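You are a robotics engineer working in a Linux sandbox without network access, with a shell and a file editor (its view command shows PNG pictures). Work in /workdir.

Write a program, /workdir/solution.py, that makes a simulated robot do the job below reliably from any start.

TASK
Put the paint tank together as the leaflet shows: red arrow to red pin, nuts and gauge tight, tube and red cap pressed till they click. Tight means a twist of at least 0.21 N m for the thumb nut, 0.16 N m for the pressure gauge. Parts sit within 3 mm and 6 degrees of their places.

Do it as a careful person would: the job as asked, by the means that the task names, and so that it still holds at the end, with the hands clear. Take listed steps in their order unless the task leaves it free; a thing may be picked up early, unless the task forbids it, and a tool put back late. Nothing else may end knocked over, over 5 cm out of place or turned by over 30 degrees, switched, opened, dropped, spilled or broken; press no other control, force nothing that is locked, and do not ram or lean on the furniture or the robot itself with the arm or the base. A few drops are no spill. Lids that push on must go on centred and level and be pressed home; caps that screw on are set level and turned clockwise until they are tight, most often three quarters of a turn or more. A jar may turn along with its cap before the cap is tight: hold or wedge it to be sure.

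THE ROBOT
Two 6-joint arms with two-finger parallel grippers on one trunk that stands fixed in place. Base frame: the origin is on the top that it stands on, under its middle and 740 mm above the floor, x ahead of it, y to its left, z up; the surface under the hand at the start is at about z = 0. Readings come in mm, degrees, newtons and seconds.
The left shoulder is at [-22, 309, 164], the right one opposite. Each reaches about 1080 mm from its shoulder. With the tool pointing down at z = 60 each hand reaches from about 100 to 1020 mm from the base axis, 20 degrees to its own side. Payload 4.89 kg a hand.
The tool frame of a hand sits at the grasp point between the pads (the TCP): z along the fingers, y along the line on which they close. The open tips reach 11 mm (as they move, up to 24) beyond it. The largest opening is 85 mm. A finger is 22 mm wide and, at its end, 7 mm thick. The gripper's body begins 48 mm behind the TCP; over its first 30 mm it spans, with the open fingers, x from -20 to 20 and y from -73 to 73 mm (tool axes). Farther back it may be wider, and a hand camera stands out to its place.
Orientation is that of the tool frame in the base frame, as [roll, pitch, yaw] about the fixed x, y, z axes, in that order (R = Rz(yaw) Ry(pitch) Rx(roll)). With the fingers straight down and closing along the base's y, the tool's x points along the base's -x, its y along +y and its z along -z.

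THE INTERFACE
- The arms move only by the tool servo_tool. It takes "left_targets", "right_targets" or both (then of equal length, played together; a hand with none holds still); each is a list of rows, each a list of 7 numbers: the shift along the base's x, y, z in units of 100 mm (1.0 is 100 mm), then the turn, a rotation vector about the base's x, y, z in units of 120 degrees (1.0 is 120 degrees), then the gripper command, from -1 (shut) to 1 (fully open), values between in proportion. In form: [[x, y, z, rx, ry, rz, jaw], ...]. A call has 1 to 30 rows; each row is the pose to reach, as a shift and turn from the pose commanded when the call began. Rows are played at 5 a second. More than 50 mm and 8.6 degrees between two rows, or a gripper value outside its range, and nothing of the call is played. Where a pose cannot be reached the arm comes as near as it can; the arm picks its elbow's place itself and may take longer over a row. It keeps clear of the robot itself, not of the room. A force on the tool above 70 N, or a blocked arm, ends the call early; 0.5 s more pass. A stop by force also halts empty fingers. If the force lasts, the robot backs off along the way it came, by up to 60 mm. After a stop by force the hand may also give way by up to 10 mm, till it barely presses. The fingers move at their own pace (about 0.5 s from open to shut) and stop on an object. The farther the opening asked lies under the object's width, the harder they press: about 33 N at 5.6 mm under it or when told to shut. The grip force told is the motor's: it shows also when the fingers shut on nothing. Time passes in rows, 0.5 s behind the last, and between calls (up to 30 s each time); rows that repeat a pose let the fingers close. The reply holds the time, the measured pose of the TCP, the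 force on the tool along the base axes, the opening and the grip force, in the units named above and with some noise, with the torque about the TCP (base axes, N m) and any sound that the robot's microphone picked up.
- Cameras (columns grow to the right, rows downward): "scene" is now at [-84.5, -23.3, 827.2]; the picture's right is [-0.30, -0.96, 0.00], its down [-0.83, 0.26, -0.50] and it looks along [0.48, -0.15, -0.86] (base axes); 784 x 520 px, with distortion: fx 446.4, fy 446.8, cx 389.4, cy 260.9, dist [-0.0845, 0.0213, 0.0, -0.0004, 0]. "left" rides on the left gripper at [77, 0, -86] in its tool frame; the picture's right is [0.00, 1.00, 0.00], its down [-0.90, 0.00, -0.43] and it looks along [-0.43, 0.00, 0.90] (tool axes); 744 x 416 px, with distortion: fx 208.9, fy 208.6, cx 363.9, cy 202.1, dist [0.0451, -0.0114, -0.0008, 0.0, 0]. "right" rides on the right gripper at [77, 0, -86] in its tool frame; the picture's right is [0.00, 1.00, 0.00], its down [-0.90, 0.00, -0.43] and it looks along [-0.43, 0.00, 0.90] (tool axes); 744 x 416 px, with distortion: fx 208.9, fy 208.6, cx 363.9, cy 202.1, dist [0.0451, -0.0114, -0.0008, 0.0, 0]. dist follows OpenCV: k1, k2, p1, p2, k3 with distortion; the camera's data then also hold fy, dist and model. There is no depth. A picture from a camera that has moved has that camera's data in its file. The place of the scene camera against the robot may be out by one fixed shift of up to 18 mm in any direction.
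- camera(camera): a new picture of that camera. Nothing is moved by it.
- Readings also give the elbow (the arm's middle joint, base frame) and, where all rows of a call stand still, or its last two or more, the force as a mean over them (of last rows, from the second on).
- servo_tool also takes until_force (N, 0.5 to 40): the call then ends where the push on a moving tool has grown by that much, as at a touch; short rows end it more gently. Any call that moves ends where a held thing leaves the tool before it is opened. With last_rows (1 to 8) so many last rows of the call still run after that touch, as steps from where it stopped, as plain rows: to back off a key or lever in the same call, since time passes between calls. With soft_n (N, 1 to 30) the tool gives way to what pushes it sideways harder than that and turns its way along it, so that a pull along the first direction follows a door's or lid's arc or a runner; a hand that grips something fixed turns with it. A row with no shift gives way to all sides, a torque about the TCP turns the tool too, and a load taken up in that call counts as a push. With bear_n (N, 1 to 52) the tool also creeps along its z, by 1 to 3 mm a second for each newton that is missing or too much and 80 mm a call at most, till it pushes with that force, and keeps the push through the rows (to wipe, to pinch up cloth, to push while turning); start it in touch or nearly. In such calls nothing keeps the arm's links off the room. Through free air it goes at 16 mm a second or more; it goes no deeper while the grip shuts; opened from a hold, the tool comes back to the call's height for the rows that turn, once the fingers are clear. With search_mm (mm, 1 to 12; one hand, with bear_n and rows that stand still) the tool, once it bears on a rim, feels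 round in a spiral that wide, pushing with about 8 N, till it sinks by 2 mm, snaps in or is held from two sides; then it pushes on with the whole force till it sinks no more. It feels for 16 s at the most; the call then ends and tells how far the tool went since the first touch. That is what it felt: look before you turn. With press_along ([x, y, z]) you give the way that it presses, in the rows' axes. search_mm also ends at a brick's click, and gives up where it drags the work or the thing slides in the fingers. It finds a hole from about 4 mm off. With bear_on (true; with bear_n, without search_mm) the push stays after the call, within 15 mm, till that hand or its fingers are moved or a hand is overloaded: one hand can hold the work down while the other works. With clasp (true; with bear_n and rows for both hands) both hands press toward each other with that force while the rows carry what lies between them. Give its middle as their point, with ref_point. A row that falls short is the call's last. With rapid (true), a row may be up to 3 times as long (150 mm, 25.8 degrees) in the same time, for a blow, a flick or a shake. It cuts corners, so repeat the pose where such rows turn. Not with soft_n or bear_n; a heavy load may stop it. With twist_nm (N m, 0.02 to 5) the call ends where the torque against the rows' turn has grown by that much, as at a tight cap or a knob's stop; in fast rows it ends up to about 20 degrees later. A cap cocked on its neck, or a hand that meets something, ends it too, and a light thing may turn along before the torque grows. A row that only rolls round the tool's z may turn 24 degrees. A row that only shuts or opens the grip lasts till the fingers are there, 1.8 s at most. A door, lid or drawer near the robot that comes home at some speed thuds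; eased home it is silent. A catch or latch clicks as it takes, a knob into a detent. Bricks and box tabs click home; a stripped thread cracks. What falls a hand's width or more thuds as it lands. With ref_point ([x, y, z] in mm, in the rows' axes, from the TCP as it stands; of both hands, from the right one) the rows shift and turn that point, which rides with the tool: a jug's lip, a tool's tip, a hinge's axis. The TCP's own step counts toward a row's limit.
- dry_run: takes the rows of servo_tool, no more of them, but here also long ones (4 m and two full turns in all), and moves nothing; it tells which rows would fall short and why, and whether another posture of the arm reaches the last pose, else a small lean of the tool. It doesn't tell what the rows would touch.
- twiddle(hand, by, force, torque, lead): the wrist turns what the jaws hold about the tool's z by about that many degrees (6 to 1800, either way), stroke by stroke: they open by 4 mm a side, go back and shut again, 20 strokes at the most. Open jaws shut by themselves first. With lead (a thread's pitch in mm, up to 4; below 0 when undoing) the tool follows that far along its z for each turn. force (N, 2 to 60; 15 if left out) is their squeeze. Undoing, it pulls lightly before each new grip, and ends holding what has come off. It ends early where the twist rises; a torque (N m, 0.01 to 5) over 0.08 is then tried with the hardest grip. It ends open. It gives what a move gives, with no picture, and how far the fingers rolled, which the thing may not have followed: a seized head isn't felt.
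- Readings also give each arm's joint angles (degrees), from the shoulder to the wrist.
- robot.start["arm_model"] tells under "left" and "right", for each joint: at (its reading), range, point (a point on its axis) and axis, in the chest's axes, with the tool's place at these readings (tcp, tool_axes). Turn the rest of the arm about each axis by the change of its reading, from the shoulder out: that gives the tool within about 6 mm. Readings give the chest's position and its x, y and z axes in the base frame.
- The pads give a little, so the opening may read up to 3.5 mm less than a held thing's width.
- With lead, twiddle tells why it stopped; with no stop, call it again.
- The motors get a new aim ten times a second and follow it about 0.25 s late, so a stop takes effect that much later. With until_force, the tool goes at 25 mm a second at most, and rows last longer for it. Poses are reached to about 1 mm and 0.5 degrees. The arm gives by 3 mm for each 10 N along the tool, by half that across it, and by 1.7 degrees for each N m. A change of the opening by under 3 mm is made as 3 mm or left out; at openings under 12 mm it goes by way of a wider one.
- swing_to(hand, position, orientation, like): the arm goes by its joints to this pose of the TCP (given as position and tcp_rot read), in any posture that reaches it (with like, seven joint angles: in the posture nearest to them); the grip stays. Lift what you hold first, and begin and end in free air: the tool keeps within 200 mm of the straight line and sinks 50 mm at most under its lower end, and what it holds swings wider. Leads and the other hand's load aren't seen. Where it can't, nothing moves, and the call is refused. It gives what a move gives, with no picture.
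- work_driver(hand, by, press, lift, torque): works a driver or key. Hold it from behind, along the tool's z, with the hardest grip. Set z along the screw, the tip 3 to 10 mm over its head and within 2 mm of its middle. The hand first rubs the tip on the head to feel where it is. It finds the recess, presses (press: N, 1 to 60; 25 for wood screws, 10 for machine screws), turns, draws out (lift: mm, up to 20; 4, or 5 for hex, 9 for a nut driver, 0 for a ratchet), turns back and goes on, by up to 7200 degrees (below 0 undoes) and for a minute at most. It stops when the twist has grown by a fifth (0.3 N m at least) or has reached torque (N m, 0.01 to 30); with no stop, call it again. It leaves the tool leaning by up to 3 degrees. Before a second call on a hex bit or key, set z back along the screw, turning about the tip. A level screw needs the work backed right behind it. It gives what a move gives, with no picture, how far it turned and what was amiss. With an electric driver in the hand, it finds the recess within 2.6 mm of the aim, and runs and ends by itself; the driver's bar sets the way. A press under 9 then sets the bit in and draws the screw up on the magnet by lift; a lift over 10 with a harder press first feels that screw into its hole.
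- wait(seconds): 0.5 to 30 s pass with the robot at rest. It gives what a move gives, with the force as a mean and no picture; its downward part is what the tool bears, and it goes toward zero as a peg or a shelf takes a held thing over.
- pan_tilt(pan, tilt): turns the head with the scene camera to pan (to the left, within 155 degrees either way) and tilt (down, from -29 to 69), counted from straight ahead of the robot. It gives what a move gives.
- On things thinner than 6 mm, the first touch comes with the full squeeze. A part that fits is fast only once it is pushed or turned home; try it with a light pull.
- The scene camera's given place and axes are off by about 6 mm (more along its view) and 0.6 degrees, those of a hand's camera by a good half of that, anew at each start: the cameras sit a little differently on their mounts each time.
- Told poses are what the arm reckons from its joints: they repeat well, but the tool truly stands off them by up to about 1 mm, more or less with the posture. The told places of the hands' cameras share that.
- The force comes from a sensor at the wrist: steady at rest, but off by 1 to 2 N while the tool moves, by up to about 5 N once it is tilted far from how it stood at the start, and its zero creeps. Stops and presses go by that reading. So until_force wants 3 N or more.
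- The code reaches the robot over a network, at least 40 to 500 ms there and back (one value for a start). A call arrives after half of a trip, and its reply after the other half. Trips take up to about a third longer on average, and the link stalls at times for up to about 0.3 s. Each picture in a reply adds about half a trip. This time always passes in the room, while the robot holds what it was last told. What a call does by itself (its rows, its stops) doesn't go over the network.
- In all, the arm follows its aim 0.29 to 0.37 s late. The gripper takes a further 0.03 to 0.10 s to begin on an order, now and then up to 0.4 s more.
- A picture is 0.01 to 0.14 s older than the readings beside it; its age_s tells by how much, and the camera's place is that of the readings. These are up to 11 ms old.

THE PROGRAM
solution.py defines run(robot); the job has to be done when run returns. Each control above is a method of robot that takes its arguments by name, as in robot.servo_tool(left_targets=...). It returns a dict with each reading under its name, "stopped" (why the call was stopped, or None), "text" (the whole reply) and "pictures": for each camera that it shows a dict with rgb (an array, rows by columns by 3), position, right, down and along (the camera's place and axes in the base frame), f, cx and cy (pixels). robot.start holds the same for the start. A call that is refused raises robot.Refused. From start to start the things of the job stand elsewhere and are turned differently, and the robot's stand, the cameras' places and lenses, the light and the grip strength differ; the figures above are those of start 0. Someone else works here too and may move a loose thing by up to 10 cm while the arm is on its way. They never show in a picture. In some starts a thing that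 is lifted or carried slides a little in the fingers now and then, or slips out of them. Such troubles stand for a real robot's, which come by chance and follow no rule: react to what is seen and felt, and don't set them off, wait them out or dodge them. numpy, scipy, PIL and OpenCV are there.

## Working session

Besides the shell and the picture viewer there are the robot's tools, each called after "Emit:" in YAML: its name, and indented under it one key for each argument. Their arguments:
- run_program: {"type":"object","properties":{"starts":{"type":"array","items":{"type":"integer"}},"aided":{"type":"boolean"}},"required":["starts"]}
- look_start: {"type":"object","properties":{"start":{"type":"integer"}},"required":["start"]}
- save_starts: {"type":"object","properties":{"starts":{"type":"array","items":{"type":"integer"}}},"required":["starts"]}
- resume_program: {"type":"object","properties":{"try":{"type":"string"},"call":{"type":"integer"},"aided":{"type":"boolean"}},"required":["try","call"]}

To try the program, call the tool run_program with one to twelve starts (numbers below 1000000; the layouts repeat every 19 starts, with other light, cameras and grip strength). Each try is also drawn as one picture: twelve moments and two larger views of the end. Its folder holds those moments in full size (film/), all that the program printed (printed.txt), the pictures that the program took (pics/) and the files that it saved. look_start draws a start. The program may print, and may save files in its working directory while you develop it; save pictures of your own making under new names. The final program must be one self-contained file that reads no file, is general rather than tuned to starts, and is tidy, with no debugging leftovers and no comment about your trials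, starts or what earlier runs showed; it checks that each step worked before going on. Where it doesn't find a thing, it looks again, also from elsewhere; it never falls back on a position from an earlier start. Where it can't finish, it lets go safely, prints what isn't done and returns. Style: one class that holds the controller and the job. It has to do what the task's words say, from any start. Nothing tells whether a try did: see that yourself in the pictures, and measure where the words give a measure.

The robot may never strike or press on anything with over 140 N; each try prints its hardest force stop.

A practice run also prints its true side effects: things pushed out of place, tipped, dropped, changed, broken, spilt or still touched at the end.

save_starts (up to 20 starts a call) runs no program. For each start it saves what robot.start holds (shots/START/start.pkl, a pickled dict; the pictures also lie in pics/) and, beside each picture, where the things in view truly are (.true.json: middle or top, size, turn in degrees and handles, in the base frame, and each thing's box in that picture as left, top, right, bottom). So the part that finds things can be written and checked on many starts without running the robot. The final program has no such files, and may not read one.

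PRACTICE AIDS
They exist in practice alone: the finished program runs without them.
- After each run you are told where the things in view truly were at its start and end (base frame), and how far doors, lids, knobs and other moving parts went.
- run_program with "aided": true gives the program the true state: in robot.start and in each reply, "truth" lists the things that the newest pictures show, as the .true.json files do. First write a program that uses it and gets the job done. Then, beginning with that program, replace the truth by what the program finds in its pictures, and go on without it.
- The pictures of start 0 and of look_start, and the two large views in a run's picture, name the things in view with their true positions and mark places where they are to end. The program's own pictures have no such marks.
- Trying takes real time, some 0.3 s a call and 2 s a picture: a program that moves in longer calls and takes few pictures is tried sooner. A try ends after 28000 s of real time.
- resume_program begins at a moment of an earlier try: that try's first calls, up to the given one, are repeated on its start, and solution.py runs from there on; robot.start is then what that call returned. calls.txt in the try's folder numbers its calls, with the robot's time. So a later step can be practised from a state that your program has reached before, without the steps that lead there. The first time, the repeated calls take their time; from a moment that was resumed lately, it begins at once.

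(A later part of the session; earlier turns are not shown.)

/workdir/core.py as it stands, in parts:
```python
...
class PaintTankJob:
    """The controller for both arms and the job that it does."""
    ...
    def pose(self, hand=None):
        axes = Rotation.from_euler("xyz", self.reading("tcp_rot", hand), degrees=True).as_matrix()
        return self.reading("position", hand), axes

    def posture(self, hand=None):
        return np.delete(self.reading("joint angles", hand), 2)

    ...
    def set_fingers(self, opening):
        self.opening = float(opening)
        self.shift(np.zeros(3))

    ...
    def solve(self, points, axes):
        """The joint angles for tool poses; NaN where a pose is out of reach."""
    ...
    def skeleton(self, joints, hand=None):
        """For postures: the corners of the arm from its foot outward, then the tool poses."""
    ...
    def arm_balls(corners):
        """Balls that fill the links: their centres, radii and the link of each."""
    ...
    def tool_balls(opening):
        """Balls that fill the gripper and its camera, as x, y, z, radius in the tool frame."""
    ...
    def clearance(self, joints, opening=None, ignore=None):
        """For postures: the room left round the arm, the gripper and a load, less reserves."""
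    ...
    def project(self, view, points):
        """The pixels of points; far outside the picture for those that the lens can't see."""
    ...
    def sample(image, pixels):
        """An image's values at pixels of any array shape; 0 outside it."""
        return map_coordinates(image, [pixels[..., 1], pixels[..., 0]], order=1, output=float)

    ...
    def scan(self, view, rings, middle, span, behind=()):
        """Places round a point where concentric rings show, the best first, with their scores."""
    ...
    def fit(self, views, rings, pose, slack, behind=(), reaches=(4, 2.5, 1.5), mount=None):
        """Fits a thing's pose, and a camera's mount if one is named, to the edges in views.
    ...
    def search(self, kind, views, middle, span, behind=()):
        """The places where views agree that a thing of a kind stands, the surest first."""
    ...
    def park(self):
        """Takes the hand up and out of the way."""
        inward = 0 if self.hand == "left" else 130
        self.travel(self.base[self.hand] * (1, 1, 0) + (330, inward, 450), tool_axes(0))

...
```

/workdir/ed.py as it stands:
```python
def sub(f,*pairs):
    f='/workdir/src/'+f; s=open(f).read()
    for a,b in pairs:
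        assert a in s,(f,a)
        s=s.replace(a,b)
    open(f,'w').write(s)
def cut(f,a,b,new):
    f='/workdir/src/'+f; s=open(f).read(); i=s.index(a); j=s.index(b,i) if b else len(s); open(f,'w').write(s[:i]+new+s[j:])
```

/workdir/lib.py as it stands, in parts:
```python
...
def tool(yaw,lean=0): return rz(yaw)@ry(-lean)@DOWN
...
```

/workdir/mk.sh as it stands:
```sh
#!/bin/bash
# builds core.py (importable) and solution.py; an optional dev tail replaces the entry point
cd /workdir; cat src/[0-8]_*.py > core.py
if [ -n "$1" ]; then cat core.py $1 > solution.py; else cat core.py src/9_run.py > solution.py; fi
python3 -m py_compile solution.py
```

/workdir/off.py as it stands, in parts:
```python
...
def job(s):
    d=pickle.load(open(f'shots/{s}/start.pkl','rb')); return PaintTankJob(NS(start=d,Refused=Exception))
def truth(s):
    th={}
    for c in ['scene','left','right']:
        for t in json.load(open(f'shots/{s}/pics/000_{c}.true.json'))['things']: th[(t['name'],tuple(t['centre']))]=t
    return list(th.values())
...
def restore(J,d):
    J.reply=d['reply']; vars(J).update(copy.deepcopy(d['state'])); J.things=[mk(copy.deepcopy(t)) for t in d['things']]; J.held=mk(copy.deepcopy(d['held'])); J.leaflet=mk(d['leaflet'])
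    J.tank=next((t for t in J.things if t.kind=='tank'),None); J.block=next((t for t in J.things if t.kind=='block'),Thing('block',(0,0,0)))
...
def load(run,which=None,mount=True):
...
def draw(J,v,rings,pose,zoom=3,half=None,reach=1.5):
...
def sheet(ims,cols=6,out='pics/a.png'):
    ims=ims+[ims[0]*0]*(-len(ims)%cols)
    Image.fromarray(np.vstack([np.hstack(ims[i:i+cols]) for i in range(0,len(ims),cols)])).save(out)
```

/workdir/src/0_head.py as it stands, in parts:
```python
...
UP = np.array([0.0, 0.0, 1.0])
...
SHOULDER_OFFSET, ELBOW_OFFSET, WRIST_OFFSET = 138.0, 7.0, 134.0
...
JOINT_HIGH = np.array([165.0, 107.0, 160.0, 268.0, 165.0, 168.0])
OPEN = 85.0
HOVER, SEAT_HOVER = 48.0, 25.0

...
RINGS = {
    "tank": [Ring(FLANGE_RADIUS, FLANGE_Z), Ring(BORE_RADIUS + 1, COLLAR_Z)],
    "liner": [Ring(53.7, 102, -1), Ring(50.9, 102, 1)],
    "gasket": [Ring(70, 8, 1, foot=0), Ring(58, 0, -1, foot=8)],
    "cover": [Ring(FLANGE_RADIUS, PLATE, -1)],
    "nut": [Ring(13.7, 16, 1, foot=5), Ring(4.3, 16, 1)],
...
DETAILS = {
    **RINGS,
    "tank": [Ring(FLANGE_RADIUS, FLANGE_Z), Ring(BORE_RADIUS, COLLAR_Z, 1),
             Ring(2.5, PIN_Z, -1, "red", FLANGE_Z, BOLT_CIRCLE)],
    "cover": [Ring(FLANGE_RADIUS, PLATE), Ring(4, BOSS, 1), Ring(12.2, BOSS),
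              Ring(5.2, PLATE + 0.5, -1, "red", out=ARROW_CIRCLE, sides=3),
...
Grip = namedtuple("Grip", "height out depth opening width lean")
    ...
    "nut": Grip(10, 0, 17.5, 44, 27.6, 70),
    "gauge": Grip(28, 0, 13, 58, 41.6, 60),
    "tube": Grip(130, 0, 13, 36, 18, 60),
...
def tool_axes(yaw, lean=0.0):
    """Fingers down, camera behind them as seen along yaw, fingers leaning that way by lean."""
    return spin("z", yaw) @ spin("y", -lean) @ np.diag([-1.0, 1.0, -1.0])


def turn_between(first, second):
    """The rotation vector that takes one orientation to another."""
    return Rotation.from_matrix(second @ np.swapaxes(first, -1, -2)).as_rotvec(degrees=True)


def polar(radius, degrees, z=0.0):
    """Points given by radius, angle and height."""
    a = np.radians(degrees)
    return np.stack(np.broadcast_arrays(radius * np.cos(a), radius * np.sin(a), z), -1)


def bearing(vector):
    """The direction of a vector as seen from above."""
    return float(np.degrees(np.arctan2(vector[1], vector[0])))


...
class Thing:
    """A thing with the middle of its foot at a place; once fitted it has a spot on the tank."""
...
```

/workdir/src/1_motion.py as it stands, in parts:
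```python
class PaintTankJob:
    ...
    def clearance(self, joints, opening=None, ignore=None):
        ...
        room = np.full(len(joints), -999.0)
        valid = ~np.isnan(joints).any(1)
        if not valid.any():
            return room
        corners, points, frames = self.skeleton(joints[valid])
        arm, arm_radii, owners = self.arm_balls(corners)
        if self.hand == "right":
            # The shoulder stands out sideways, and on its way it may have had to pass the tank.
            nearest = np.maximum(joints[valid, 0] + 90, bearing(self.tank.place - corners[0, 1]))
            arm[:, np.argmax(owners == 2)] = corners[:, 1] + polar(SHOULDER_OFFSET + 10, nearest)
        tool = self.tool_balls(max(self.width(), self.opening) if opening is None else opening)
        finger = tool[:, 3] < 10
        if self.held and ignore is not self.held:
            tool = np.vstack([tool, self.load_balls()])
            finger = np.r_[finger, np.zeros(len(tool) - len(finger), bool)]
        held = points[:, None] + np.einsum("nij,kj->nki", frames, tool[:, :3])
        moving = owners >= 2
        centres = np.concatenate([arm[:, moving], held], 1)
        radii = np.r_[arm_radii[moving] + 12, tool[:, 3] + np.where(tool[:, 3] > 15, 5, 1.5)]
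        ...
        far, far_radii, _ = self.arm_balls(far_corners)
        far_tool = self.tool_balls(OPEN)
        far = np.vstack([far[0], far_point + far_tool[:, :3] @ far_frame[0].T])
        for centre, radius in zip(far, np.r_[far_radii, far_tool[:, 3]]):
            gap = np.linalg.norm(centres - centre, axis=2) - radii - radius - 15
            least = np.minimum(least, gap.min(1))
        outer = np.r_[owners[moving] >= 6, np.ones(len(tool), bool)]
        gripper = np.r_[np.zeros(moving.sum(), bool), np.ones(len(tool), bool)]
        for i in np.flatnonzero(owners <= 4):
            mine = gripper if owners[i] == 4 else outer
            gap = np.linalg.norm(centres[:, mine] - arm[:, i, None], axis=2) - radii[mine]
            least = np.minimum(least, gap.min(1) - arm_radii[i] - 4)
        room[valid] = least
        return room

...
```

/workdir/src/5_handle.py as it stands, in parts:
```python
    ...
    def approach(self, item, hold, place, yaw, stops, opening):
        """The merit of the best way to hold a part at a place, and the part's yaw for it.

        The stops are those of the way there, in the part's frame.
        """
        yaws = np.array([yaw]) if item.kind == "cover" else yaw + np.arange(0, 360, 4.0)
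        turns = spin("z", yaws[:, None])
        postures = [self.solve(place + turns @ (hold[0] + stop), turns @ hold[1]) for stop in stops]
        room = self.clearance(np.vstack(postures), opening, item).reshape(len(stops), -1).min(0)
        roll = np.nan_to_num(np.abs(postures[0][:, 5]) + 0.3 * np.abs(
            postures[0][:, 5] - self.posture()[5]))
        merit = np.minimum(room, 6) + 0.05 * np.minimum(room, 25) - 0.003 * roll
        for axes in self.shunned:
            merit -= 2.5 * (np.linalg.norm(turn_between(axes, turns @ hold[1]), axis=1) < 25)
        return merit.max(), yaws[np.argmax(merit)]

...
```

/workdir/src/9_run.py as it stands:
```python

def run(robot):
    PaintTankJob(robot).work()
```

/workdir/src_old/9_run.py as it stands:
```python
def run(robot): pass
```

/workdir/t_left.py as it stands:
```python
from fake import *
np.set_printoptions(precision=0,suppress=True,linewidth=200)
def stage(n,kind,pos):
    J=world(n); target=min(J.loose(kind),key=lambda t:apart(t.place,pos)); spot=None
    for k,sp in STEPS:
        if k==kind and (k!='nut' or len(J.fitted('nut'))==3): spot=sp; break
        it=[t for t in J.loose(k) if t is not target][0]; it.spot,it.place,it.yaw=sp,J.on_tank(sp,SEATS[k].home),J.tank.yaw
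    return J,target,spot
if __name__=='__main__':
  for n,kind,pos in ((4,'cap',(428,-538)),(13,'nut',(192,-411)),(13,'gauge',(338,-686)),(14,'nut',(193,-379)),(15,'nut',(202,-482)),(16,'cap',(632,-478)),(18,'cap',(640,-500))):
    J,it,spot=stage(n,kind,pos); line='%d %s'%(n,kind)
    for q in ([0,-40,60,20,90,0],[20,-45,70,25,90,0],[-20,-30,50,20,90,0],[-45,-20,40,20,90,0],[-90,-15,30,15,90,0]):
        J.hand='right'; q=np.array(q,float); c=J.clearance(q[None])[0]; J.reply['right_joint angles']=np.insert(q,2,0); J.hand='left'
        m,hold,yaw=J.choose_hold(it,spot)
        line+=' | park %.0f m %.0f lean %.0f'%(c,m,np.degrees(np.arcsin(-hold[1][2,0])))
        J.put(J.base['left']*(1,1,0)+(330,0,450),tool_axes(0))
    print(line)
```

```bash
cd /workdir && python - <<E
from off import *
for n in range(19):
    T=truth(n)
    s=''
    for k in ['paint tank','liner','gasket','cover','nut','gauge','tube','cap']:
        s+=' '+k[:3]+':'+'/'.join('%d,%d'%tuple(t['centre'][:2]) for t in T if k in t['name'])
    print(n,s)
E
sed -n 1,12p runs/020_start4/calls.txt | cut -c1-200; cat runs/020_start4/printed.txt | cut -c1-200
```

```text
0  pai:328,-145 lin:452,-336 gas:298,-346 cov:416,100 nut:118,-73/221,14/281,128/281,-5 gau:476,-448 tub:541,-475 cap:241,-479
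1  pai:328,-145 lin:458,-338 gas:313,-331 cov:373,95 nut:460,-67/199,-110/156,178/474,-175 gau:433,-488 tub:501,-503 cap:121,-272
2  pai:328,-245 lin:455,-434 gas:303,-440 cov:415,-34 nut:468,-225/499,-174/265,-3/451,-171 gau:407,-571 tub:476,-563 cap:152,-312
3  pai:328,-145 lin:460,-328 gas:275,-350 cov:433,75 nut:291,131/181,-64/474,-103/197,23 gau:493,-443 tub:555,-474 cap:147,-118
4  pai:328,-145 lin:433,-350 gas:233,-414 cov:409,109 nut:471,-94/499,-180/121,-38/229,143 gau:396,-476 tub:466,-472 cap:428,-538
5  pai:328,-345 lin:444,-519 gas:103,-569 cov:424,-117 nut:148,-133/230,60/280,-130/469,-306 gau:354,-637 tub:424,-645 cap:606,-640
6  pai:328,-445 lin:394,-621 gas:182,-705 cov:436,-225 nut:283,-240/292,-124/176,-347/260,-296 gau:380,-799 tub:450,-794 cap:621,-704
7  pai:328,-145 lin:470,-317 gas:246,-377 cov:433,75 nut:160,18/278,55/511,-191/233,-7 gau:460,-459 tub:530,-458 cap:359,-430
8  pai:328,-345 lin:455,-535 gas:172,-647 cov:427,-113 nut:204,-138/222,-214/158,-63/286,-211 gau:458,-636 tub:528,-641 cap:499,-401
9  pai:328,-145 lin:469,-317 gas:286,-345 cov:412,89 nut:140,134/501,-119/188,17/117,11 gau:437,-434 tub:505,-452 cap:203,-484
10  pai:328,-145 lin:461,-354 gas:235,-358 cov:361,87 nut:124,-124/131,46/473,-235/488,-98 gau:447,-478 tub:517,-481 cap:185,-495
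11  pai:328,-445 lin:436,-618 gas:202,-688 cov:428,-230 nut:492,-483/195,-339/82,-255/302,-311 gau:505,-765 tub:567,-733 cap:331,-751
12  pai:328,-145 lin:460,-331 gas:234,-373 cov:433,75 nut:164,125/202,7/261,112/309,123 gau:459,-492 tub:527,-476 cap:323,-508
13  pai:328,-345 lin:447,-539 gas:287,-530 cov:425,-128 nut:201,-188/77,-106/192,-411/257,-106 gau:338,-686 tub:404,-664 cap:
14  pai:328,-345 lin:450,-529 gas:211,-571 cov:421,-109 nut:159,-206/488,-243/193,-379/170,-127 gau:392,-664 tub:462,-656 cap:504,-389
15  pai:328,-445 lin:466,-648 gas:189,-640 cov:379,-203 nut:454,-482/132,-222/202,-482/176,-301 gau:368,-776 tub:435,-795 cap:605,-786
16  pai:328,-145 lin:454,-326 gas:213,-342 cov:411,78 nut:481,-145/273,88/149,150/177,-134 gau:406,-470 tub:476,-469 cap:632,-478
17  pai:328,-145 lin:454,-323 gas:266,-333 cov:433,75 nut:247,53/306,3/171,123/271,158 gau:473,-452 tub:543,-445 cap:237,-455
18  pai:328,-145 lin:452,-330 gas:249,-361 cov:410,71 nut:487,-187/136,69/150,-103/245,112 gau:513,-437 tub:583,-438 cap:640,-500
1 3.7 s servo_tool
2 4.7 s servo_tool
3 6.5 s servo_tool
4 7.7 s wait
5 7.9 s camera
6 9.6 s servo_tool
7 10.8 s wait
8 11.0 s camera
9 14.4 s servo_tool
10 15.6 s wait
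11 15.8 s camera
12 19.3 s servo_tool
setback: the fingers missed the gasket
setback: the fingers missed the gasket
setback: the fingers missed the gasket
setback: the fingers missed the gasket
not done: []
```

```bash
cd /workdir && cat > tail_probe.py <<'E'

def run(robot):
    import pickle
    J=PaintTankJob(robot); J.tank=Thing('tank',(2000,2000,0)); J.things=[]
    J.hand='left'; J.park(); J.hand='right'
    J.set_fingers(40)
    rng=np.random.default_rng(1); out=[]
    q0=J.posture(); p0,R0=J.pose()
    while len(out)<420:
        n=3000
        P=np.c_[rng.uniform(40,420,n),rng.uniform(-700,-100,n),rng.uniform(20,110,n)]
        lean=np.where(rng.uniform(size=n)<.35,0,rng.uniform(-70,70,n))
        R=np.array([tool_axes(y,l) for y,l in zip(rng.uniform(0,360,n),lean)])
        Q=J.solve(P,R); room=J.clearance(Q,40)
        for q in Q[(room<2)&(room>-25)&(Q[:,2]>120)][:60]:
            share=1-np.linspace(1,0,31)[1:]**2
            path=q0+share[:,None]*(q-q0)
            _,pts,fr=J.skeleton(path)
            rows=np.c_[(pts-p0)/100,turn_between(R0,fr)/120,np.full(30,2*40/85-1)]
            if np.linalg.norm(rows[:,3:6],axis=1).max()>1.45: continue
            try: r=robot.dry_run(right_targets=rows.tolist())
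            except robot.Refused as e: print(e); continue
            if not out: print({k:v for k,v in r.items()})
            out.append((path,r['text']))
    pickle.dump((robot.start['arm_model'],out),open('probe.pkl','wb'))
E
./mk.sh tail_probe.py
```

```text
(no output)
```

Emit:
run_program:
  starts: [4]

```text
start 4: the program ran to its end; ended at 98 s after 468 calls; force stops 0; side effects: none; picture: runs/021_start4/film.png
truly, at the start (base frame, mm): tank liner middle [433.0, -350.0, 51.0], turned -67.0 degrees; rubber gasket middle [233.0, -414.0, 4.0], turned -111.0 degrees; tank cover middle [409.0, 109.0, 20.0], turned -89.0 degrees; thumb nut middle [471.0, -94.0, 8.0], turned 103.0 degrees; thumb nut middle [499.0, -180.0, 8.0], turned -101.0 degrees; thumb nut middle [121.0, -38.0, 8.0], turned 123.0 degrees; thumb nut middle [229.0, 143.0, 8.0], turned -159.0 degrees; pressure gauge middle [396.0, -476.0, 49.0], turned -87.0 degrees; pickup tube middle [466.0, -472.0, 77.0], turned -87.0 degrees; regulator cap middle [428.0, -538.0, 10.0], turned -105.0 degrees; fitting block middle [431.0, -474.0, 20.0], turned -87.0 degrees; paint tank middle [328.0, -145.0, 71.0], turned -90.0 degrees; leaflet middle [638.0, -162.0, 133.0], turned -88.0 degrees
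truly, at the end (base frame, mm): tank liner middle [433.0, -350.0, 51.0], turned -67.0 degrees; rubber gasket middle [233.0, -414.0, 4.0], turned -111.0 degrees; tank cover middle [409.0, 109.0, 20.0], turned -89.0 degrees; thumb nut middle [471.0, -94.0, 8.0], turned 103.0 degrees; thumb nut middle [499.0, -180.0, 8.0], turned -101.0 degrees; thumb nut middle [121.0, -38.0, 8.0], turned 123.0 degrees; thumb nut middle [229.0, 143.0, 8.0], turned -159.0 degrees; pressure gauge middle [396.0, -476.0, 49.0], turned -87.0 degrees; pickup tube middle [466.0, -472.0, 77.0], turned -87.0 degrees; regulator cap middle [428.0, -538.0, 10.0], turned -105.0 degrees; fitting block middle [431.0, -474.0, 20.0], turned -87.0 degrees; paint tank middle [328.0, -145.0, 71.0], turned -90.0 degrees; leaflet middle [638.0, -162.0, 133.0], turned -88.0 degrees; mangled spike middle [438.0, 460.0, 46.0], turned -90.0 degrees; mangled spike middle [258.0, 460.0, 46.0], turned -90.0 degrees; short shutter middle [348.0, 600.0, 67.0], turned -90.0 degrees
{'stopped': None, 'text': "right hand would fall short: row 20, 21, 22, 23, 24, 25, 26, 27, 28, 29, 30 (row 20: the arm would meet the robot's body; short by 4.0 mm and 0.0 degrees; no clear posture reaches the last pose from here; it does with the tool turned by [3.0, 15.0, 0.0] degrees about the base axes)", 'right hand would fall short': "row 20, 21, 22, 23, 24, 25, 26, 27, 28, 29, 30 (row 20: the arm would meet the robot's body; short by 4.0 mm and 0.0 degrees; no clear posture reaches the last pose from here; it does with the tool turned by [3.0, 15.0, 0.0] degrees about the base axes)", 'pictures': {}}
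```

```bash
cd /workdir && cat > t_self.py <<'E'
from off import *
import re,collections
model,out=pickle.load(open('runs/021_start4/probe.pkl','rb'))
J=job(4); J.hand='right'
why=collections.Counter(); good=[]; bad=[]
for path,text in out:
    m=re.search(r'\(row (\d+): ([^;]*); short by ([\d.]+) mm and ([\d.]+)',text)
    if not m: why[text[:40]]+=1; good.append(path[-1]); continue
    why[m.group(2)]+=1; i=int(m.group(1))-1
    if 'body' in m.group(2):
        bad.append(path[i]); 
        if i>0: good.append(path[i-1])
good,bad=np.array(good),np.array(bad)
if __name__=='__main__':
    print(why,len(good),len(bad))
    def gaps(Q):
        c,p,f=J.skeleton(Q); a,r,o=J.arm_balls(c); t=J.tool_balls(40)
        tb=p[:,None]+np.einsum('nij,kj->nki',f,t[:,:3])
        C=np.concatenate([a,tb],1); R=np.r_[r,t[:,3]]; O=np.r_[o,[8,8,9,9],[10]*(len(t)-4)]
        res={}
        for i in range(0,5):
            for j in range(i+2+(i>=2)*0,11):
                if j<4 or (i==4 and j<7) or (i==3 and j<6) or (i==2 and j<5): continue
                d=np.linalg.norm(C[:,O==i][:,:,None]-C[:,O==j][:,None],axis=3)-R[O==i][:,None]-R[O==j]
                res[i,j]=d.min((1,2))
        return res
    G,B=gaps(good),gaps(bad)
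    lim={k:np.sort(G[k])[0] for k in G}
    for k in G: print(k,'good min %.1f %.1f'%tuple(np.sort(G[k])[:2]),' bad below lim+4:',(B[k]<lim[k]+4).sum(), ' min bad %.1f'%B[k].min())
    keys=list(G); M=np.array([B[k]-lim[k] for k in keys]); print(np.percentile(M.min(0),[50,75,90,95,99,100]).round(1))
    print(collections.Counter(keys[i] for i in M.argmin(0)))
    np.set_printoptions(precision=0,suppress=True,linewidth=200)
    for i in np.argsort(-M.min(0))[:15]: print(bad[i],keys[M[:,i].argmin()],M[:,i].min().round(1))
E
python t_self.py
```

```text
Counter({"the arm would meet the robot's body": 274, 'every row is in reach': 192}) 466 274
(0, 4) good min 61.0 69.1  bad below lim+4: 0  min bad 66.7
(0, 5) good min 25.9 39.6  bad below lim+4: 0  min bad 36.6
(0, 6) good min 83.5 93.8  bad below lim+4: 0  min bad 91.5
(0, 7) good min 84.5 88.0  bad below lim+4: 3  min bad 81.9
(0, 8) good min 51.7 55.2  bad below lim+4: 9  min bad 47.8
(0, 9) good min 13.5 17.4  bad below lim+4: 2  min bad 10.9
(0, 10) good min 2.9 7.6  bad below lim+4: 4  min bad 2.6
(1, 4) good min 52.3 52.9  bad below lim+4: 4  min bad 51.4
(1, 5) good min 32.9 33.6  bad below lim+4: 4  min bad 31.8
(1, 6) good min 50.3 50.9  bad below lim+4: 4  min bad 49.3
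(1, 7) good min 54.5 54.7  bad below lim+4: 8  min bad 52.1
(1, 8) good min 38.2 39.3  bad below lim+4: 14  min bad 33.7
(1, 9) good min -13.9 -7.4  bad below lim+4: 1  min bad -14.7
(1, 10) good min 11.2 16.2  bad below lim+4: 2  min bad 6.7
(2, 5) good min 38.0 38.7  bad below lim+4: 4  min bad 37.1
(2, 6) good min 33.8 34.4  bad below lim+4: 4  min bad 32.7
(2, 7) good min 29.8 42.3  bad below lim+4: 1  min bad 28.2
(2, 8) good min 26.4 29.4  bad below lim+4: 8  min bad 23.6
(2, 9) good min -6.5 -2.3  bad below lim+4: 10  min bad -7.2
(2, 10) good min 13.7 15.1  bad below lim+4: 29  min bad 3.5
(3, 6) good min 219.9 220.7  bad below lim+4: 2  min bad 219.2
(3, 7) good min 191.4 192.7  bad below lim+4: 2  min bad 190.2
(3, 8) good min 232.2 261.6  bad below lim+4: 1  min bad 229.2
(3, 9) good min 180.4 214.4  bad below lim+4: 1  min bad 176.7
(3, 10) good min 264.6 303.6  bad below lim+4: 1  min bad 260.8
(4, 7) good min 2.1 15.2  bad below lim+4: 1  min bad -0.5
(4, 8) good min 13.0 24.2  bad below lim+4: 1  min bad 10.7
(4, 9) good min 9.7 16.7  bad below lim+4: 2  min bad 6.5
(4, 10) good min 17.9 30.3  bad below lim+4: 1  min bad 15.9
[ 7.1 11.  17.9 29.  62.4 62.4]
Counter({(2, 10): 96, (2, 9): 63, (1, 8): 29, (0, 8): 18, (0, 10): 12, (2, 8): 11, (1, 4): 7, (1, 7): 7, (1, 9): 6, (0, 7): 6, (1, 10): 5, (3, 6): 5, (4, 9): 4, (2, 7): 1, (1, 5): 1, (0, 9): 1, (3, 10): 1, (3, 7): 1})
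[ 76.  18. 142. 161. 142.  65.] (3, 6) 62.4
[ 79.  -2. 138. 119. 117. -51.] (3, 6) 62.4
[ 79.  -4. 136. 114. 121. 104.] (3, 6) 62.4
[ 75.   7. 136. 123. 143.  93.] (3, 6) 62.4
[ 78.  -0. 138.  98. 125. 115.] (3, 6) 62.4
[ 77.   0. 137.  91. 120. -23.] (4, 9) 48.8
[ 79.  -1. 134. 104. 127. -41.] (4, 9) 39.8
[ 77.   5. 130.  87. 124. -21.] (4, 9) 38.6
[ 59.   4. 145.  98. 123. 145.] (0, 10) 33.6
[-45.   7. 143.  93. 101.  -6.] (0, 10) 32.2
[ 25.   5. 141.  86. 107.  -9.] (0, 10) 31.2
[ 32.  -5. 149. 104. 119. 127.] (0, 8) 30.7
[-52.   7. 143.  93. 113. -12.] (0, 10) 30.5
[-105.    7.  144.   90.   97.   -4.] (0, 10) 29.7
[ 70.   4. 144.  93. 126. 142.] (0, 10) 28.7
```

```bash
cd /workdir && cat > t_self2.py <<'E'
from t_self import *
from scipy.optimize import minimize, differential_evolution
np.set_printoptions(precision=1,suppress=True,linewidth=200)
def seg(P,a,b):
    d=b-a; t=np.clip(((P-a[:,None])*d[:,None]).sum(2)/(d*d).sum(1)[:,None],0,1); return np.linalg.norm(P-a[:,None]-t[...,None]*d[:,None],axis=2)
def feats(Q):
    c,p,f=J.skeleton(Q); return c,p,f
keepb=bad[:,0]<55; keepg=good[:,0]<55
FB,FG=feats(bad[keepb]),feats(good[keepg])
def gap(F,x):
    c,p,f=F
    r0,r1,r2,off,back, rt,zt, rm,zm, rc,xc,zc, rw, ry,yy,zy, rq=x
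    side=(c[:,2]-c[:,1])/148; up=(c[:,3]-c[:,2])/425
    loc=np.array([(0,0,zt),(0,0,zm),(0,0,(zt+zm)/2),(xc,0,zc),(0,yy,zy),(0,-yy,zy)]); R=np.array([rt,rm,(rt+rm)/2,rc,ry,ry,rw,rw,rq,rq])
    P=np.concatenate([p[:,None]+np.einsum('nij,kj->nki',f,loc),c[:,7:9],c[:,5:7]],1)
    g=np.stack([seg(P,c[:,0],c[:,1])-r0, seg(P,c[:,1],c[:,1]+side*off)-r1, seg(P,c[:,1]+side*off-up*back,c[:,1]+side*off+up*425)-r2],1)-R
    return g
def loss(x):
    b=gap(FB,x).min((1,2)); g=gap(FG,x).min((1,2))
    return np.log1p(np.maximum(b+1,0)**2/4).sum()+np.log1p(np.maximum(1-g,0)**2/4).sum()
bounds=[(50,110),(50,100),(50,100),(110,180),(-20,60),(10,80),(-40,30),(30,90),(-150,-50),(0,60),(50,100),(-130,-70),(30,90),(0,50),(0,70),(-70,20),(30,90)]
r=differential_evolution(loss,bounds,maxiter=150,popsize=10,seed=0,polish=True,init='sobol')
print(r.fun,dict(zip('r0 r1 r2 off back rt zt rm zm rc xc zc rw ry yy zy rq'.split(),r.x.round(0))))
b=gap(FB,r.x); g=gap(FG,r.x)
print(np.percentile(b.min((1,2)),[5,50,75,90,95,99,100]),np.percentile(g.min((1,2)),[0,1,5,10,25]))
print(collections.Counter(divmod(int(i),10) for i in b.reshape(len(b),-1).argmin(1)))
E
OMP_NUM_THREADS=1 timeout 560 python t_self2.py
```

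```text
179.64679265599608 {'r0': np.float64(97.0), 'r1': np.float64(64.0), 'r2': np.float64(89.0), 'off': np.float64(136.0), 'back': np.float64(-10.0), 'rt': np.float64(23.0), 'zt': np.float64(9.0), 'rm': np.float64(30.0), 'zm': np.float64(-102.0), 'rc': np.float64(27.0), 'xc': np.float64(76.0), 'zc': np.float64(-114.0), 'rw': np.float64(64.0), 'ry': np.float64(39.0), 'yy': np.float64(34.0), 'zy': np.float64(-70.0), 'rq': np.float64(51.0)}
[-12.6  -2.6  -0.5   1.2   2.9   7.5  13.8] [-28.1 -15.   -5.4  -1.4   1.3]
Counter({(2, 3): 87, (2, 4): 60, (2, 5): 53, (0, 0): 33, (2, 0): 7, (0, 5): 3, (2, 9): 3, (0, 4): 3, (0, 3): 2, (2, 6): 2, (0, 8): 1})
```

```bash
cd /workdir && cat > t_self3.py <<'E'
from t_self import *
np.set_printoptions(precision=1,suppress=True,linewidth=200)
def gaps(Q):
    c,p,f=J.skeleton(Q); a,r,o=J.arm_balls(c); t=J.tool_balls(40)
    tb=p[:,None]+np.einsum('nij,kj->nki',f,t[:,:3])
    C=np.concatenate([a,tb],1); R=np.r_[r+12,t[:,3]+np.where(t[:,3]>15,5,1.5)]; O=np.r_[o,[8,8,9,9],[10]*(len(t)-4)]
    def g(i,js):
        m=np.isin(O,js); return (np.linalg.norm(C[:,O==i][:,:,None]-C[:,m][:,None],axis=3)-r[o==i][:,None]-R[m]).min((1,2))
    x,y,z=C[:,O>=2].transpose(2,0,1)
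    return np.stack([g(0,[6,7,8]),g(0,[9]),g(0,[10]),g(1,[6,7,8]),g(1,[9]),g(1,[10]),g(2,[6,7,8]),g(2,[9]),g(2,[10]),g(4,[8,9,10]),(np.hypot(x+.08*z,y)-45-R[O>=2]).min(1)],1)
G,B=gaps(good),gaps(bad)
def loss(m): return np.log1p(np.maximum((B-m).min(1)+3,0)**2/4).sum()*4+np.log1p(np.maximum(-(G-m).min(1),0)**2/16).sum()
from scipy.optimize import differential_evolution
r=differential_evolution(loss,[(-10,60)]*11,seed=0,maxiter=200); print(r.x, r.fun)
def rep(m):
    m=np.array(m,float); print(m,'bad',np.percentile((B-m).min(1),[50,90,95,99,100]),'good',np.percentile((G-m).min(1),[1,5,10,25,50]))
rep(r.x); rep([4]*10+[0]); rep([25]*9+[4,0]); rep([35]*3+[20]*6+[4,0]); rep([42]*3+[22]*6+[4,0]); rep([42]*3+[26]*6+[4,0])
E
OMP_NUM_THREADS=1 python t_self3.py
```

```text
[ -4.5  16.9  38.6  33.9   6.9  14.9  26.5   4.   23.   11.  -10. ] 361.74169110570193
[ -4.5  16.9  38.6  33.9   6.9  14.9  26.5   4.   23.   11.  -10. ] bad [-8.2 -2.8 -1.7  1.4  8.1] good [-35.6 -19.2 -10.1  -4.4  -0.7]
[4. 4. 4. 4. 4. 4. 4. 4. 4. 4. 0.] bad [ 2.8 17.3 23.8 28.9 30.9] good [-40.1 -14.2  -6.   -1.5  13.4]
[25. 25. 25. 25. 25. 25. 25. 25. 25.  4.  0.] bad [-15.5  -2.6   4.1   7.9   9.9] good [-44.2 -27.4 -25.3 -18.9  -3.6]
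[35. 35. 35. 20. 20. 20. 20. 20. 20.  4.  0.] bad [-13.5  -2.5  -0.3   2.6  14.6] good [-40.9 -24.3 -20.6 -15.8  -1. ]
[42. 42. 42. 22. 22. 22. 22. 22. 22.  4.  0.] bad [-17.   -5.1  -3.5   0.5  12.6] good [-42.2 -28.8 -22.8 -17.9  -3.6]
[42. 42. 42. 26. 26. 26. 26. 26. 26.  4.  0.] bad [-19.1  -8.5  -6.   -3.1   8.6] good [-44.8 -30.5 -26.7 -20.4  -5.8]
```

```bash
cd /workdir && grep -n -E "leant" runs/020_start13/log.txt | cut -c1-330 | head -6; python - <<E
from off import *
import glob
np.set_printoptions(precision=1,suppress=True,linewidth=200)
for f in sorted(glob.glob('runs/020_start13/views/[0-9]*.pkl')):
    d=pickle.load(open(f,'rb'))
    if 305<d['call']<365:
        t=d['truth']; t=t.get('things',[]) if isinstance(t,dict) else t
        print(f[-7:-4],d['call'],d['who'][-3:-1],np.delete(d['reply']['right_joint angles'],2),d['reply']['right_position'],[(x['centre'][:2],x['yaw']) for x in t if 'paint tank' in x['name']])
E
cat t_hard.py; head -c 600 runs/020_start13/printed.txt
```

```text
187:      call 311 servo_tool 524.0 [336.7, -674.5, 122.8] F [2.4, -2.0, -3.1] w 57.6 ['the right upper arm leant on something, up to 65 N', 'stopped in row 16 (right hand): the arm was blocked (upper arm on something outside)']
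190:      call 312 servo_tool 525.1 [336.8, -674.4, 123.0] F [2.9, -1.8, -3.7] w 69.5 ['the right upper arm leant on something, up to 23 N']
191:      call 313 servo_tool 526.0 [336.8, -674.4, 122.9] F [2.7, -1.8, -3.9] w 69.5 ['the right upper arm leant on something, up to 22 N']
192:      call 314 servo_tool 527.0 [337.0, -674.5, 123.1] F [2.6, -1.6, -4.1] w 85.3 ['the right upper arm leant on something, up to 21 N']
193:      call 315 servo_tool 530.9 [372.9, -345.5, 260.3] F [1.0, -0.4, -0.1] w 85.3 ['the right upper arm leant on something, up to 21 N']
205:      call 342 servo_tool 581.9 [340.5, -684.3, 117.8] F [1.0, -0.4, -1.8] w 58.3 ['the right upper arm leant on something, up to 22 N']
073 309 ['<lambda>', 'inspect'] [ -1.2 -41.3 136.   94.8  89.9   1. ] [273.2, -289.8, 208.7] [([328.0, -345.0], -90.0)]
074 317 ['tour', 'look_from'] [-11.3 -27.6 123.1  95.3  90.  -11.2] [373.1, -345.8, 260.2] [([328.0, -345.0], -90.0)]
075 320 ['tour', 'look_from'] [ 13.2 -11.2 101.1  90.1  90.   13.3] [428.9, -195.7, 339.4] [([328.0, -345.0], -90.0)]
076 323 ['tour', 'look_from'] [ -7.3 -31.5 104.4  72.9  90.2 -97.3] [327.4, -320.1, 399.6] [([328.0, -345.0], -90.0)]
077 326 ['tour', 'look_from'] [  34.2  -20.4  107.4   86.9   89.9 -146. ] [268.5, -116.0, 340.7] [([328.0, -345.0], -90.0)]
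078 331 ['tour', 'look_from'] [-16.7 -44.4 129.4  84.9  89.7 163.2] [283.6, -346.1, 259.8] [([328.0, -345.0], -90.0)]
079 334 ['tour', 'look_from'] [-38.6 -28.2 111.8  83.5  90.3 141.7] [368.3, -496.4, 340.4] [([328.0, -345.0], -90.0)]
080 337 ['tour', 'look_from'] [-19.3 -33.7 105.2  71.7  89.6  70.5] [328.3, -370.2, 400.5] [([328.0, -345.0], -90.0)]
081 340 ['tour', 'look_from'] [-35.  -13.5 102.8  89.4  90.1 -34.6] [458.5, -536.4, 340.1] [([328.0, -345.0], -90.0)]
082 344 ['install', 'pick'] [ -51.2   -5.   134.5  133.7  109.6 -101.6] [340.6, -684.2, 117.8] [([329.0, -346.0], -89.0)]
083 349 ['pick', 'regard'] [ -50.8    1.5  137.8  142.6  109.8 -101.4] [340.2, -681.3, 70.3] [([329.0, -346.0], -89.0)]
084 353 ['bring', 'sight_tank'] [-17.5  -8.1 105.   76.8  88.1   4.4] [426.6, -386.7, 276.0] [([329.0, -347.0], -88.0)]
085 356 ['check_slide', 'regard'] [-24.1 -21.  123.7  82.9  89.8  -1.4] [336.4, -396.3, 213.1] [([329.0, -347.0], -88.0)]
086 363 ['<lambda>', 'inspect'] [-24.1 -36.1 131.   94.4  89.9  15.8] [332.6, -394.6, 231.7] [([329.0, -347.0], -88.0)]
from t_left import *
import core
def why(J,q,opening,item):
    c,p,F=J.skeleton(q[None]); arm,ar,ow=J.arm_balls(c); tool=J.tool_balls(opening); out=[]
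    C=np.vstack([arm[0][ow>=2],p+tool[:,:3]@F[0].T]); R=np.r_[ar[ow>=2]+12,tool[:,3]+np.where(tool[:,3]>15,5,1.5)]; N=['L%d'%o for o in ow[ow>=2]]+['T%s'%t.astype(int) for t in tool]
    g={'floor':np.where(R<10,99,C[:,2]),'wall':C[:,1]-J.wall,'leaf':J.leaflet_gap(C),'mast':np.hypot(C[:,0]+.08*C[:,2],C[:,1])-45}
    for i,(cx,cy,r,f,t) in enumerate(J.obstacles(item)): g['cyl(%d,%d r%d)'%(cx,cy,r)]=J.box_gap(np.hypot(C[:,0]-cx,C[:,1]-cy)-r,np.maximum(f-C[:,2],C[:,2]-t))
    o=sorted(((v-R).min().round(),k,N[np.argmin(v-R)]) for k,v in g.items())[:2]
    return [(int(a),b,c) for a,b,c in o]
CASES=((4,'cap',(428,-538)),(13,'nut',(192,-411)),(13,'gauge',(338,-686)),(14,'nut',(193,-379)),(15,'nut',(202,-482)),(16,'cap',(632,-478)),(18,'cap',(640,-500)))
if __name__=='__main__':
  for n,kind,pos in CASES:
    J,it,spot=stage(n,kind,pos); g=GRIPS[kind]; res=[]
    for lean in range(-80,81,5):
        sl=np.radians(abs(lean)); corner=(tip_reach(g.width)-g.depth)*np.cos(sl)+11*np.sin(sl)
        A=np.array([tool_axes(y,lean) for y in np.arange(0,360,3.)]); P=it.place+UP*max(g.height,corner+2)-g.depth*A[:,:,2]
        q=J.solve(P,A); r=J.clearance(q,g.opening,it); r2=np.minimum(r,J.clearance(J.solve(P+48*UP,A),g.opening,it)); i=np.argmax(r)
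        res.append((r[i],lean,i*3,r2.max(),q[i]))
    print(n,kind,pos)
    for r,lean,yaw,r2,q in sorted(res,key=lambda x:-x[0])[:3]: print('   room %.0f (with hover %.0f) lean %d yaw %d'%(r,r2,lean,yaw),q,why(J,q,g.opening,it))
setback: the gasket has left the fingers
setback: the fingers missed the nut
setback: the fingers missed the nut
setback: the arm was stopped: stopped in row 16 (right hand): the arm was blocked (upper arm on something outside); the commanded pose is now the measured one
setback: the tube doesn't go into its seat
setback: the tube doesn't go into its seat
setback: the tube doesn't go into its seat
setback: the tube doesn't go into its seat
setback: the tube doesn't go into its seat
not done: [('tube', (0, 0)), ('cap', (47.1, -90))]
```

```bash
cd /workdir && python - <<E
from ed import *
sub('1_motion.py',("""        for i in np.flatnonzero(owners <= 4):
            mine = gripper if owners[i] == 4 else outer
            gap = np.linalg.norm(centres[:, mine] - arm[:, i, None], axis=2) - radii[mine]
            least = np.minimum(least, gap.min(1) - arm_radii[i] - 4)
""","""        camera = np.r_[np.zeros(moving.sum()), tool[:, 0] > 40]
        for i in np.flatnonzero(owners <= 4):
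            reserve = np.maximum(OWN_RESERVE[owners[i]] - 19 * camera, 4)
            gap = np.linalg.norm(centres - arm[:, i, None], axis=2) - radii - reserve
            mine = gripper if owners[i] == 4 else outer
            least = np.minimum(least, gap[:, mine].min(1) - arm_radii[i])
"""))
sub('0_head.py',("OPEN = 85.0\n","# How far the robot itself keeps the hand from each of the arm's first links.\nOWN_RESERVE = (38, 17, 24, 4, 8)\nOPEN = 85.0\n"))
E
./mk.sh; cat t_left.py | head -20; OMP_NUM_THREADS=1 python t_hard.py
```

```text
from fake import *
np.set_printoptions(precision=0,suppress=True,linewidth=200)
def stage(n,kind,pos):
    J=world(n); target=min(J.loose(kind),key=lambda t:apart(t.place,pos)); spot=None
    for k,sp in STEPS:
        if k==kind and (k!='nut' or len(J.fitted('nut'))==3): spot=sp; break
        it=[t for t in J.loose(k) if t is not target][0]; it.spot,it.place,it.yaw=sp,J.on_tank(sp,SEATS[k].home),J.tank.yaw
    return J,target,spot
if __name__=='__main__':
  for n,kind,pos in ((4,'cap',(428,-538)),(13,'nut',(192,-411)),(13,'gauge',(338,-686)),(14,'nut',(193,-379)),(15,'nut',(202,-482)),(16,'cap',(632,-478)),(18,'cap',(640,-500))):
    J,it,spot=stage(n,kind,pos); line='%d %s'%(n,kind)
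    for q in ([0,-40,60,20,90,0],[20,-45,70,25,90,0],[-20,-30,50,20,90,0],[-45,-20,40,20,90,0],[-90,-15,30,15,90,0]):
        J.hand='right'; q=np.array(q,float); c=J.clearance(q[None])[0]; J.reply['right_joint angles']=np.insert(q,2,0); J.hand='left'
        m,hold,yaw=J.choose_hold(it,spot)
        line+=' | park %.0f m %.0f lean %.0f'%(c,m,np.degrees(np.arcsin(-hold[1][2,0])))
        J.put(J.base['left']*(1,1,0)+(330,0,450),tool_axes(0))
    print(line)
4 cap (428, -538)
   room -6 (with hover -6) lean 30 yaw 276 [-20.  12. 147. 173. 117.  60.] [(-6, 'wall', 'L5'), (-5, 'cyl(449,-472 r28)', 'T[  0  34 -23  17]')]
   room -8 (with hover -8) lean 35 yaw 273 [-17.  15. 146. 175. 123.  66.] [(-8, 'cyl(394,-476 r28)', 'T[  0 -34 -23  17]'), (-6, 'cyl(449,-472 r28)', 'T[  0  34 -23  17]')]
   room -11 (with hover -11) lean -40 yaw 93 [ -14.   19.  146.  178.  128. -112.] [(-11, 'cyl(394,-476 r28)', 'T[  0  34 -23  17]'), (-10, 'cyl(449,-472 r28)', 'T[  0 -34 -23  17]')]
13 nut (192, -411)
   room 3 (with hover -11) lean -65 yaw 321 [-47.  16. 140.  91.  97.  -3.] [(3, 'cyl(328,-345 r58)', 'T[  0  48 -72  24]'), (6, 'cyl(328,-345 r92)', 'L2')]
   room 3 (with hover -11) lean -60 yaw 321 [-47.  11. 143.  94.  97.  -4.] [(3, 'cyl(328,-345 r58)', 'T[  0  48 -72  24]'), (6, 'cyl(328,-345 r92)', 'L2')]
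   room 2 (with hover -8) lean -70 yaw 318 [-49.  20. 139.  89.  96.  -2.] [(2, 'floor', 'T[  0   0 -84  42]'), (3, 'cyl(328,-345 r92)', 'L2')]
13 gauge (338, -686)
   room -0 (with hover -2) lean -40 yaw 96 [ -50.   12.  157.  203.  111. -153.] [(0, 'cyl(404,-664 r4)', 'T[  0 -49 -44  20]'), (1, 'cyl(328,-345 r92)', 'L2')]
   room -0 (with hover -2) lean 40 yaw 276 [-50.  12. 157. 203. 111.  27.] [(0, 'cyl(404,-664 r4)', 'T[  0  49 -44  20]'), (1, 'cyl(328,-345 r92)', 'L2')]
   room -3 (with hover -5) lean -35 yaw 96 [ -52.    6.  155.  192.  108. -153.] [(-3, 'cyl(328,-345 r92)', 'L2'), (-3, 'cyl(404,-664 r4)', 'T[  0 -49 -44  20]')]
14 nut (193, -379)
   room 5 (with hover -9) lean -65 yaw 87 [ 37.  13. 148. 108. 134. -27.] [(5, 'cyl(272,-289 r4)', 'L5'), (6, 'cyl(328,-345 r58)', 'T[  0 -45 -44  20]')]
   room 3 (with hover -12) lean -60 yaw 87 [ 35.   9. 151. 112. 133. -33.] [(5, 'cyl(328,-345 r58)', 'T[  0 -45 -44  20]'), (9, 'cyl(328,-345 r54)', 'T[  0 -45 -44  20]')]
   room 1 (with hover -16) lean -55 yaw 87 [ 33.   4. 153. 117. 132. -38.] [(4, 'cyl(328,-345 r58)', 'T[  0 -48 -72  24]'), (8, 'cyl(328,-345 r54)', 'T[  0 -48 -72  24]')]
15 nut (202, -482)
   room 1 (with hover -12) lean -65 yaw 300 [-67.  18. 136.  89.  96.  -3.] [(1, 'cyl(328,-445 r92)', 'L2'), (3, 'cyl(272,-500 r14)', 'T[ 82   0 -97  32]')]
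   room 1 (with hover -9) lean -70 yaw 300 [-67.  23. 134.  86.  96.  -2.] [(1, 'cyl(328,-445 r76)', 'T[  0  45 -44  20]'), (1, 'cyl(328,-445 r92)', 'L2')]
   room 1 (with hover -14) lean -60 yaw 300 [-67.  14. 138.  92.  96.  -4.] [(1, 'cyl(272,-500 r14)', 'T[ 82   0 -97  32]'), (1, 'cyl(328,-445 r92)', 'L2')]
16 cap (632, -478)
   room -6 (with hover -6) lean -25 yaw 126 [ -12.   26.  122.  167.  106. -141.] [(-6, 'wall', 'L5'), (-3, 'leaf', 'L7')]
   room -8 (with hover -8) lean 25 yaw 306 [-12.  26. 122. 167. 106.  39.] [(-8, 'leaf', 'T[ 82   0 -97  32]'), (-6, 'wall', 'L5')]
   room -8 (with hover -8) lean -30 yaw 126 [ -10.   27.  123.  173.  110. -140.] [(-8, 'leaf', 'T[  0 -48 -72  24]'), (6, 'wall', 'L5')]
18 cap (640, -500)
   room 7 (with hover 7) lean -35 yaw 120 [ -10.   30.  122.  176.  116. -135.] [(7, 'wall', 'L5'), (9, 'cyl(602,-456 r11)', 'T[  0  34 -23  17]')]
   room 5 (with hover 5) lean -40 yaw 120 [  -8.   33.  123.  182.  120. -136.] [(5, 'cyl(584,-438 r28)', 'T[  0   0 -84  42]'), (5, 'cyl(602,-456 r11)', 'T[  0   0 -84  42]')]
   room 2 (with hover 2) lean -30 yaw 108 [ -10.   29.  116.  161.  116. -121.] [(2, 'wall', 'L5'), (4, 'cyl(602,-456 r11)', 'T[  0  34 -23  17]')]
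```

```bash
cd /workdir && python - <<E
from ed import *
sub('1_motion.py',("""            nearest = np.maximum(joints[valid, 0] + 90, bearing(self.tank.place - corners[0, 1]))
            arm[:, np.argmax(owners == 2)] = corners[:, 1] + polar(SHOULDER_OFFSET + 10, nearest)
""","""            nearest = np.maximum(joints[valid, 0] + 90, bearing(self.tank.place - corners[0, 1]))
            arm[:, np.argmax(owners == 2)] = corners[:, 1] + polar(SHOULDER_OFFSET + 17, nearest)
"""))
sub('5_handle.py',("merit = np.minimum(room, 6) + 0.05 * np.minimum(room, 25) - 0.003 * roll","merit = np.interp(room, (-999, 0, 6, 25), (-2500, 0, 6.3, 7.25)) - 0.003 * roll"))
E
./mk.sh; cat t_tube.py; OMP_NUM_THREADS=1 timeout 570 python fake.py 4 5 13 14 15 16 6 11| cut -c1-330
```

```text
from off import *
np.set_printoptions(precision=2,suppress=True,linewidth=200)
import re
ims=[]
for run in ('019_start2','019_start3','018_start1','018_start3'):
  ids=[int(l.split()[1]) for l in open(f'runs/{run}/log.txt') if l.strip().startswith('view') and "' tube'" in l and 'tour' not in l and 'sight' not in l]
  if run=='019_start2': ids=ids[:1]
  J,V=load('runs/'+run,ids[:5])
  for v in V:
    restore(J,v.d); g=J.held or (J.loose('tube') or J.fitted('tube'))[0]
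    p=J.held_pose() if J.held and v.d['who'][-3]!='pick' else np.r_[g.place,0,0,0]
    pose,s=J.fit([v],DETAILS['tube'],p,(1,1,2,0,0,0))
    t=[x for x in v.d['truth']['things'] if 'tube' in x['name']] if isinstance(v.d['truth'],dict) else [x for x in v.d['truth'] if 'tube' in x['name']]
    print(v.n,v.d['who'][-3:-1],pose[:3],round(s,2),t[0]['centre'],t[0]['foot_top_z'])
    ims.append(draw(J,v,DETAILS['tube'],pose,half=42))
sheet(ims,5)
 4 views 8 lin 7/+0 gas 6/-10 cov 7/-0 nut 6/-10 nut 6/+0 nut 6/-0 nut 6/-0 gau 5/-20 tub 5/-25 cap -20/+30![ 428 -538]  rows 1735 cpu 17
 5 views 8 lin 6/-0 <<gasket [ 103 -569] m2 ['install']: the tank is not to be seen>> cov 7/+0 nut 7/-0 nut 7/-0 nut 7/-0 nut 6/-0 gau 4/-30 tub 5/-10 cap 6/-5  rows 1620 cpu 14
13 views 8 lin 6/+0 gas 6/-0 cov 7/-0 nut 7/+0 nut 7/-0 nut 6/+0 nut -2/-70![ 192 -411] gau -14/-40![ 338 -686] tub 5/-15 cap -4/-70![ 111 -614]  rows 1759 cpu 24
14 views 8 lin 6/+0 gas 5/-30 cov 7/+0 nut 7/-0 nut 7/-0 nut 6/-10 nut -0/-65![ 193 -379] gau 4/-30 tub 6/-5 cap 6/-0  rows 1679 cpu 16
15 views 8 lin 6/-0 gas 5/-25 cov 7/+0 nut 6/-10 nut 5/-25 nut 5/+10 nut -4/-65![ 202 -482] gau 4/-25 tub 6/+5 cap 5/+5  rows 1756 cpu 22
16 views 8 lin 7/+0 gas 6/-15 cov 7/-0 nut 6/-10 nut 6/+0 nut 6/+5 nut 5/-15 gau 5/-20 tub 5/-25 cap -18/-25![ 632 -478]  rows 1732 cpu 21
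 6 views 8 lin 6/+0 gas 4/-35 cov 7/+0 nut 6/-10 nut 7/-0 nut 6/-10 nut 5/-30 gau 4/-35 tub 6/+5 cap 6/+5  rows 1693 cpu 14
11 views 8 lin 6/+0 gas 5/-30 cov 7/+0 nut 6/-10 nut 6/+5 nut 5/-25 nut 5/-30 gau 6/-0 tub 6/-0 cap 5/-20  rows 1656 cpu 14
```

```bash
cd /workdir && python - <<E
from ed import *
sub('0_head.py',('"gauge": Grip(28, 0, 13, 58, 41.6, 60)','"gauge": Grip(28, 0, 13, 53, 41.6, 60)'))
E
./mk.sh; grep -A2 take_stock runs/020_start15/log.txt | cut -c1-300 | head -8; python - <<E
from off import *
np.set_printoptions(precision=1,suppress=True,linewidth=200)
J,V=load('runs/020_start15',range(0,12))
restore(J,V[-1].d); ims=[]
P=np.array([132,-222,0.])
for v in V[:11]:
    r=J.scan(v,RINGS['nut'],P,20); px=J.project(v,P+8*UP)
    print(v.n,v.camera,px,J.sample(v.free,px[None]),[(p[:2],round(s,2)) for p,s in r[:1]],round(J.fit([v],DETAILS['nut'],(*P,0,0,0),(3,3,0,0,0,0))[1],2))
    if 0<px[0]<744 and 0<px[1]<416: ims.append(draw(J,v,DETAILS['nut'],(*P,0,0,0),half=40))
sheet(ims,4)
E
```

```text
take_stock [] call 28 t 44
   [('tank', 328, -444), ('liner', 466, -647), ('cover', 379, -201), ('gasket', 190, -638), ('tube', 436, -794), ('gauge', 368, -775), ('nut', 454, -481), ('nut', 176, -300), ('nut', 202, -481), ('cap', 605, -785), ('block', 402, -785)]
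pick ['liner', (0, 0)] call 28 t 44
--
take_stock [] call 203 t 326
   [('tank', 329, -443), ('liner', 329, -443), ('gasket', 329, -443), ('cover', 329, -443), ('nut', 274, -499), ('nut', 384, -387), ('nut', 385, -498), ('tube', 436, -794), ('gauge', 368, -775), ('cap', 605, -785), ('block', 402, -785)]
recover [] call 203 t 326
--
0 scene [348.4 418.3] [1.] [(array([ 113.7, -215.1]), np.float64(1.01))] 0.21
1 right [ 577.8 -140.7] [0.] [] 0.0
2 left [231.3 -45.3] [0.] [] 0.0
3 right [573.2 -78.9] [0.] [] 0.0
4 right [417.4 -97.1] [0.] [] 0.0
5 right [439.2 214.6] [0.] [(array([ 144.5, -231.9]), np.float64(0.86))] 0.11
6 right [368.8 207.2] [1.] [(array([ 133.3, -220.7]), np.float64(1.03))] 1.0
7 right [269.5 233.2] [0.] [(array([ 144.5, -233.3]), np.float64(0.84))] 0.9
8 right [182.4 244.3] [0.] [(array([ 155.7, -217.9]), np.float64(0.31))] 0.0
9 right [241.  -19.7] [0.] [] 0.0
10 right [ 687.4 -115.5] [0.] [] 0.0
```

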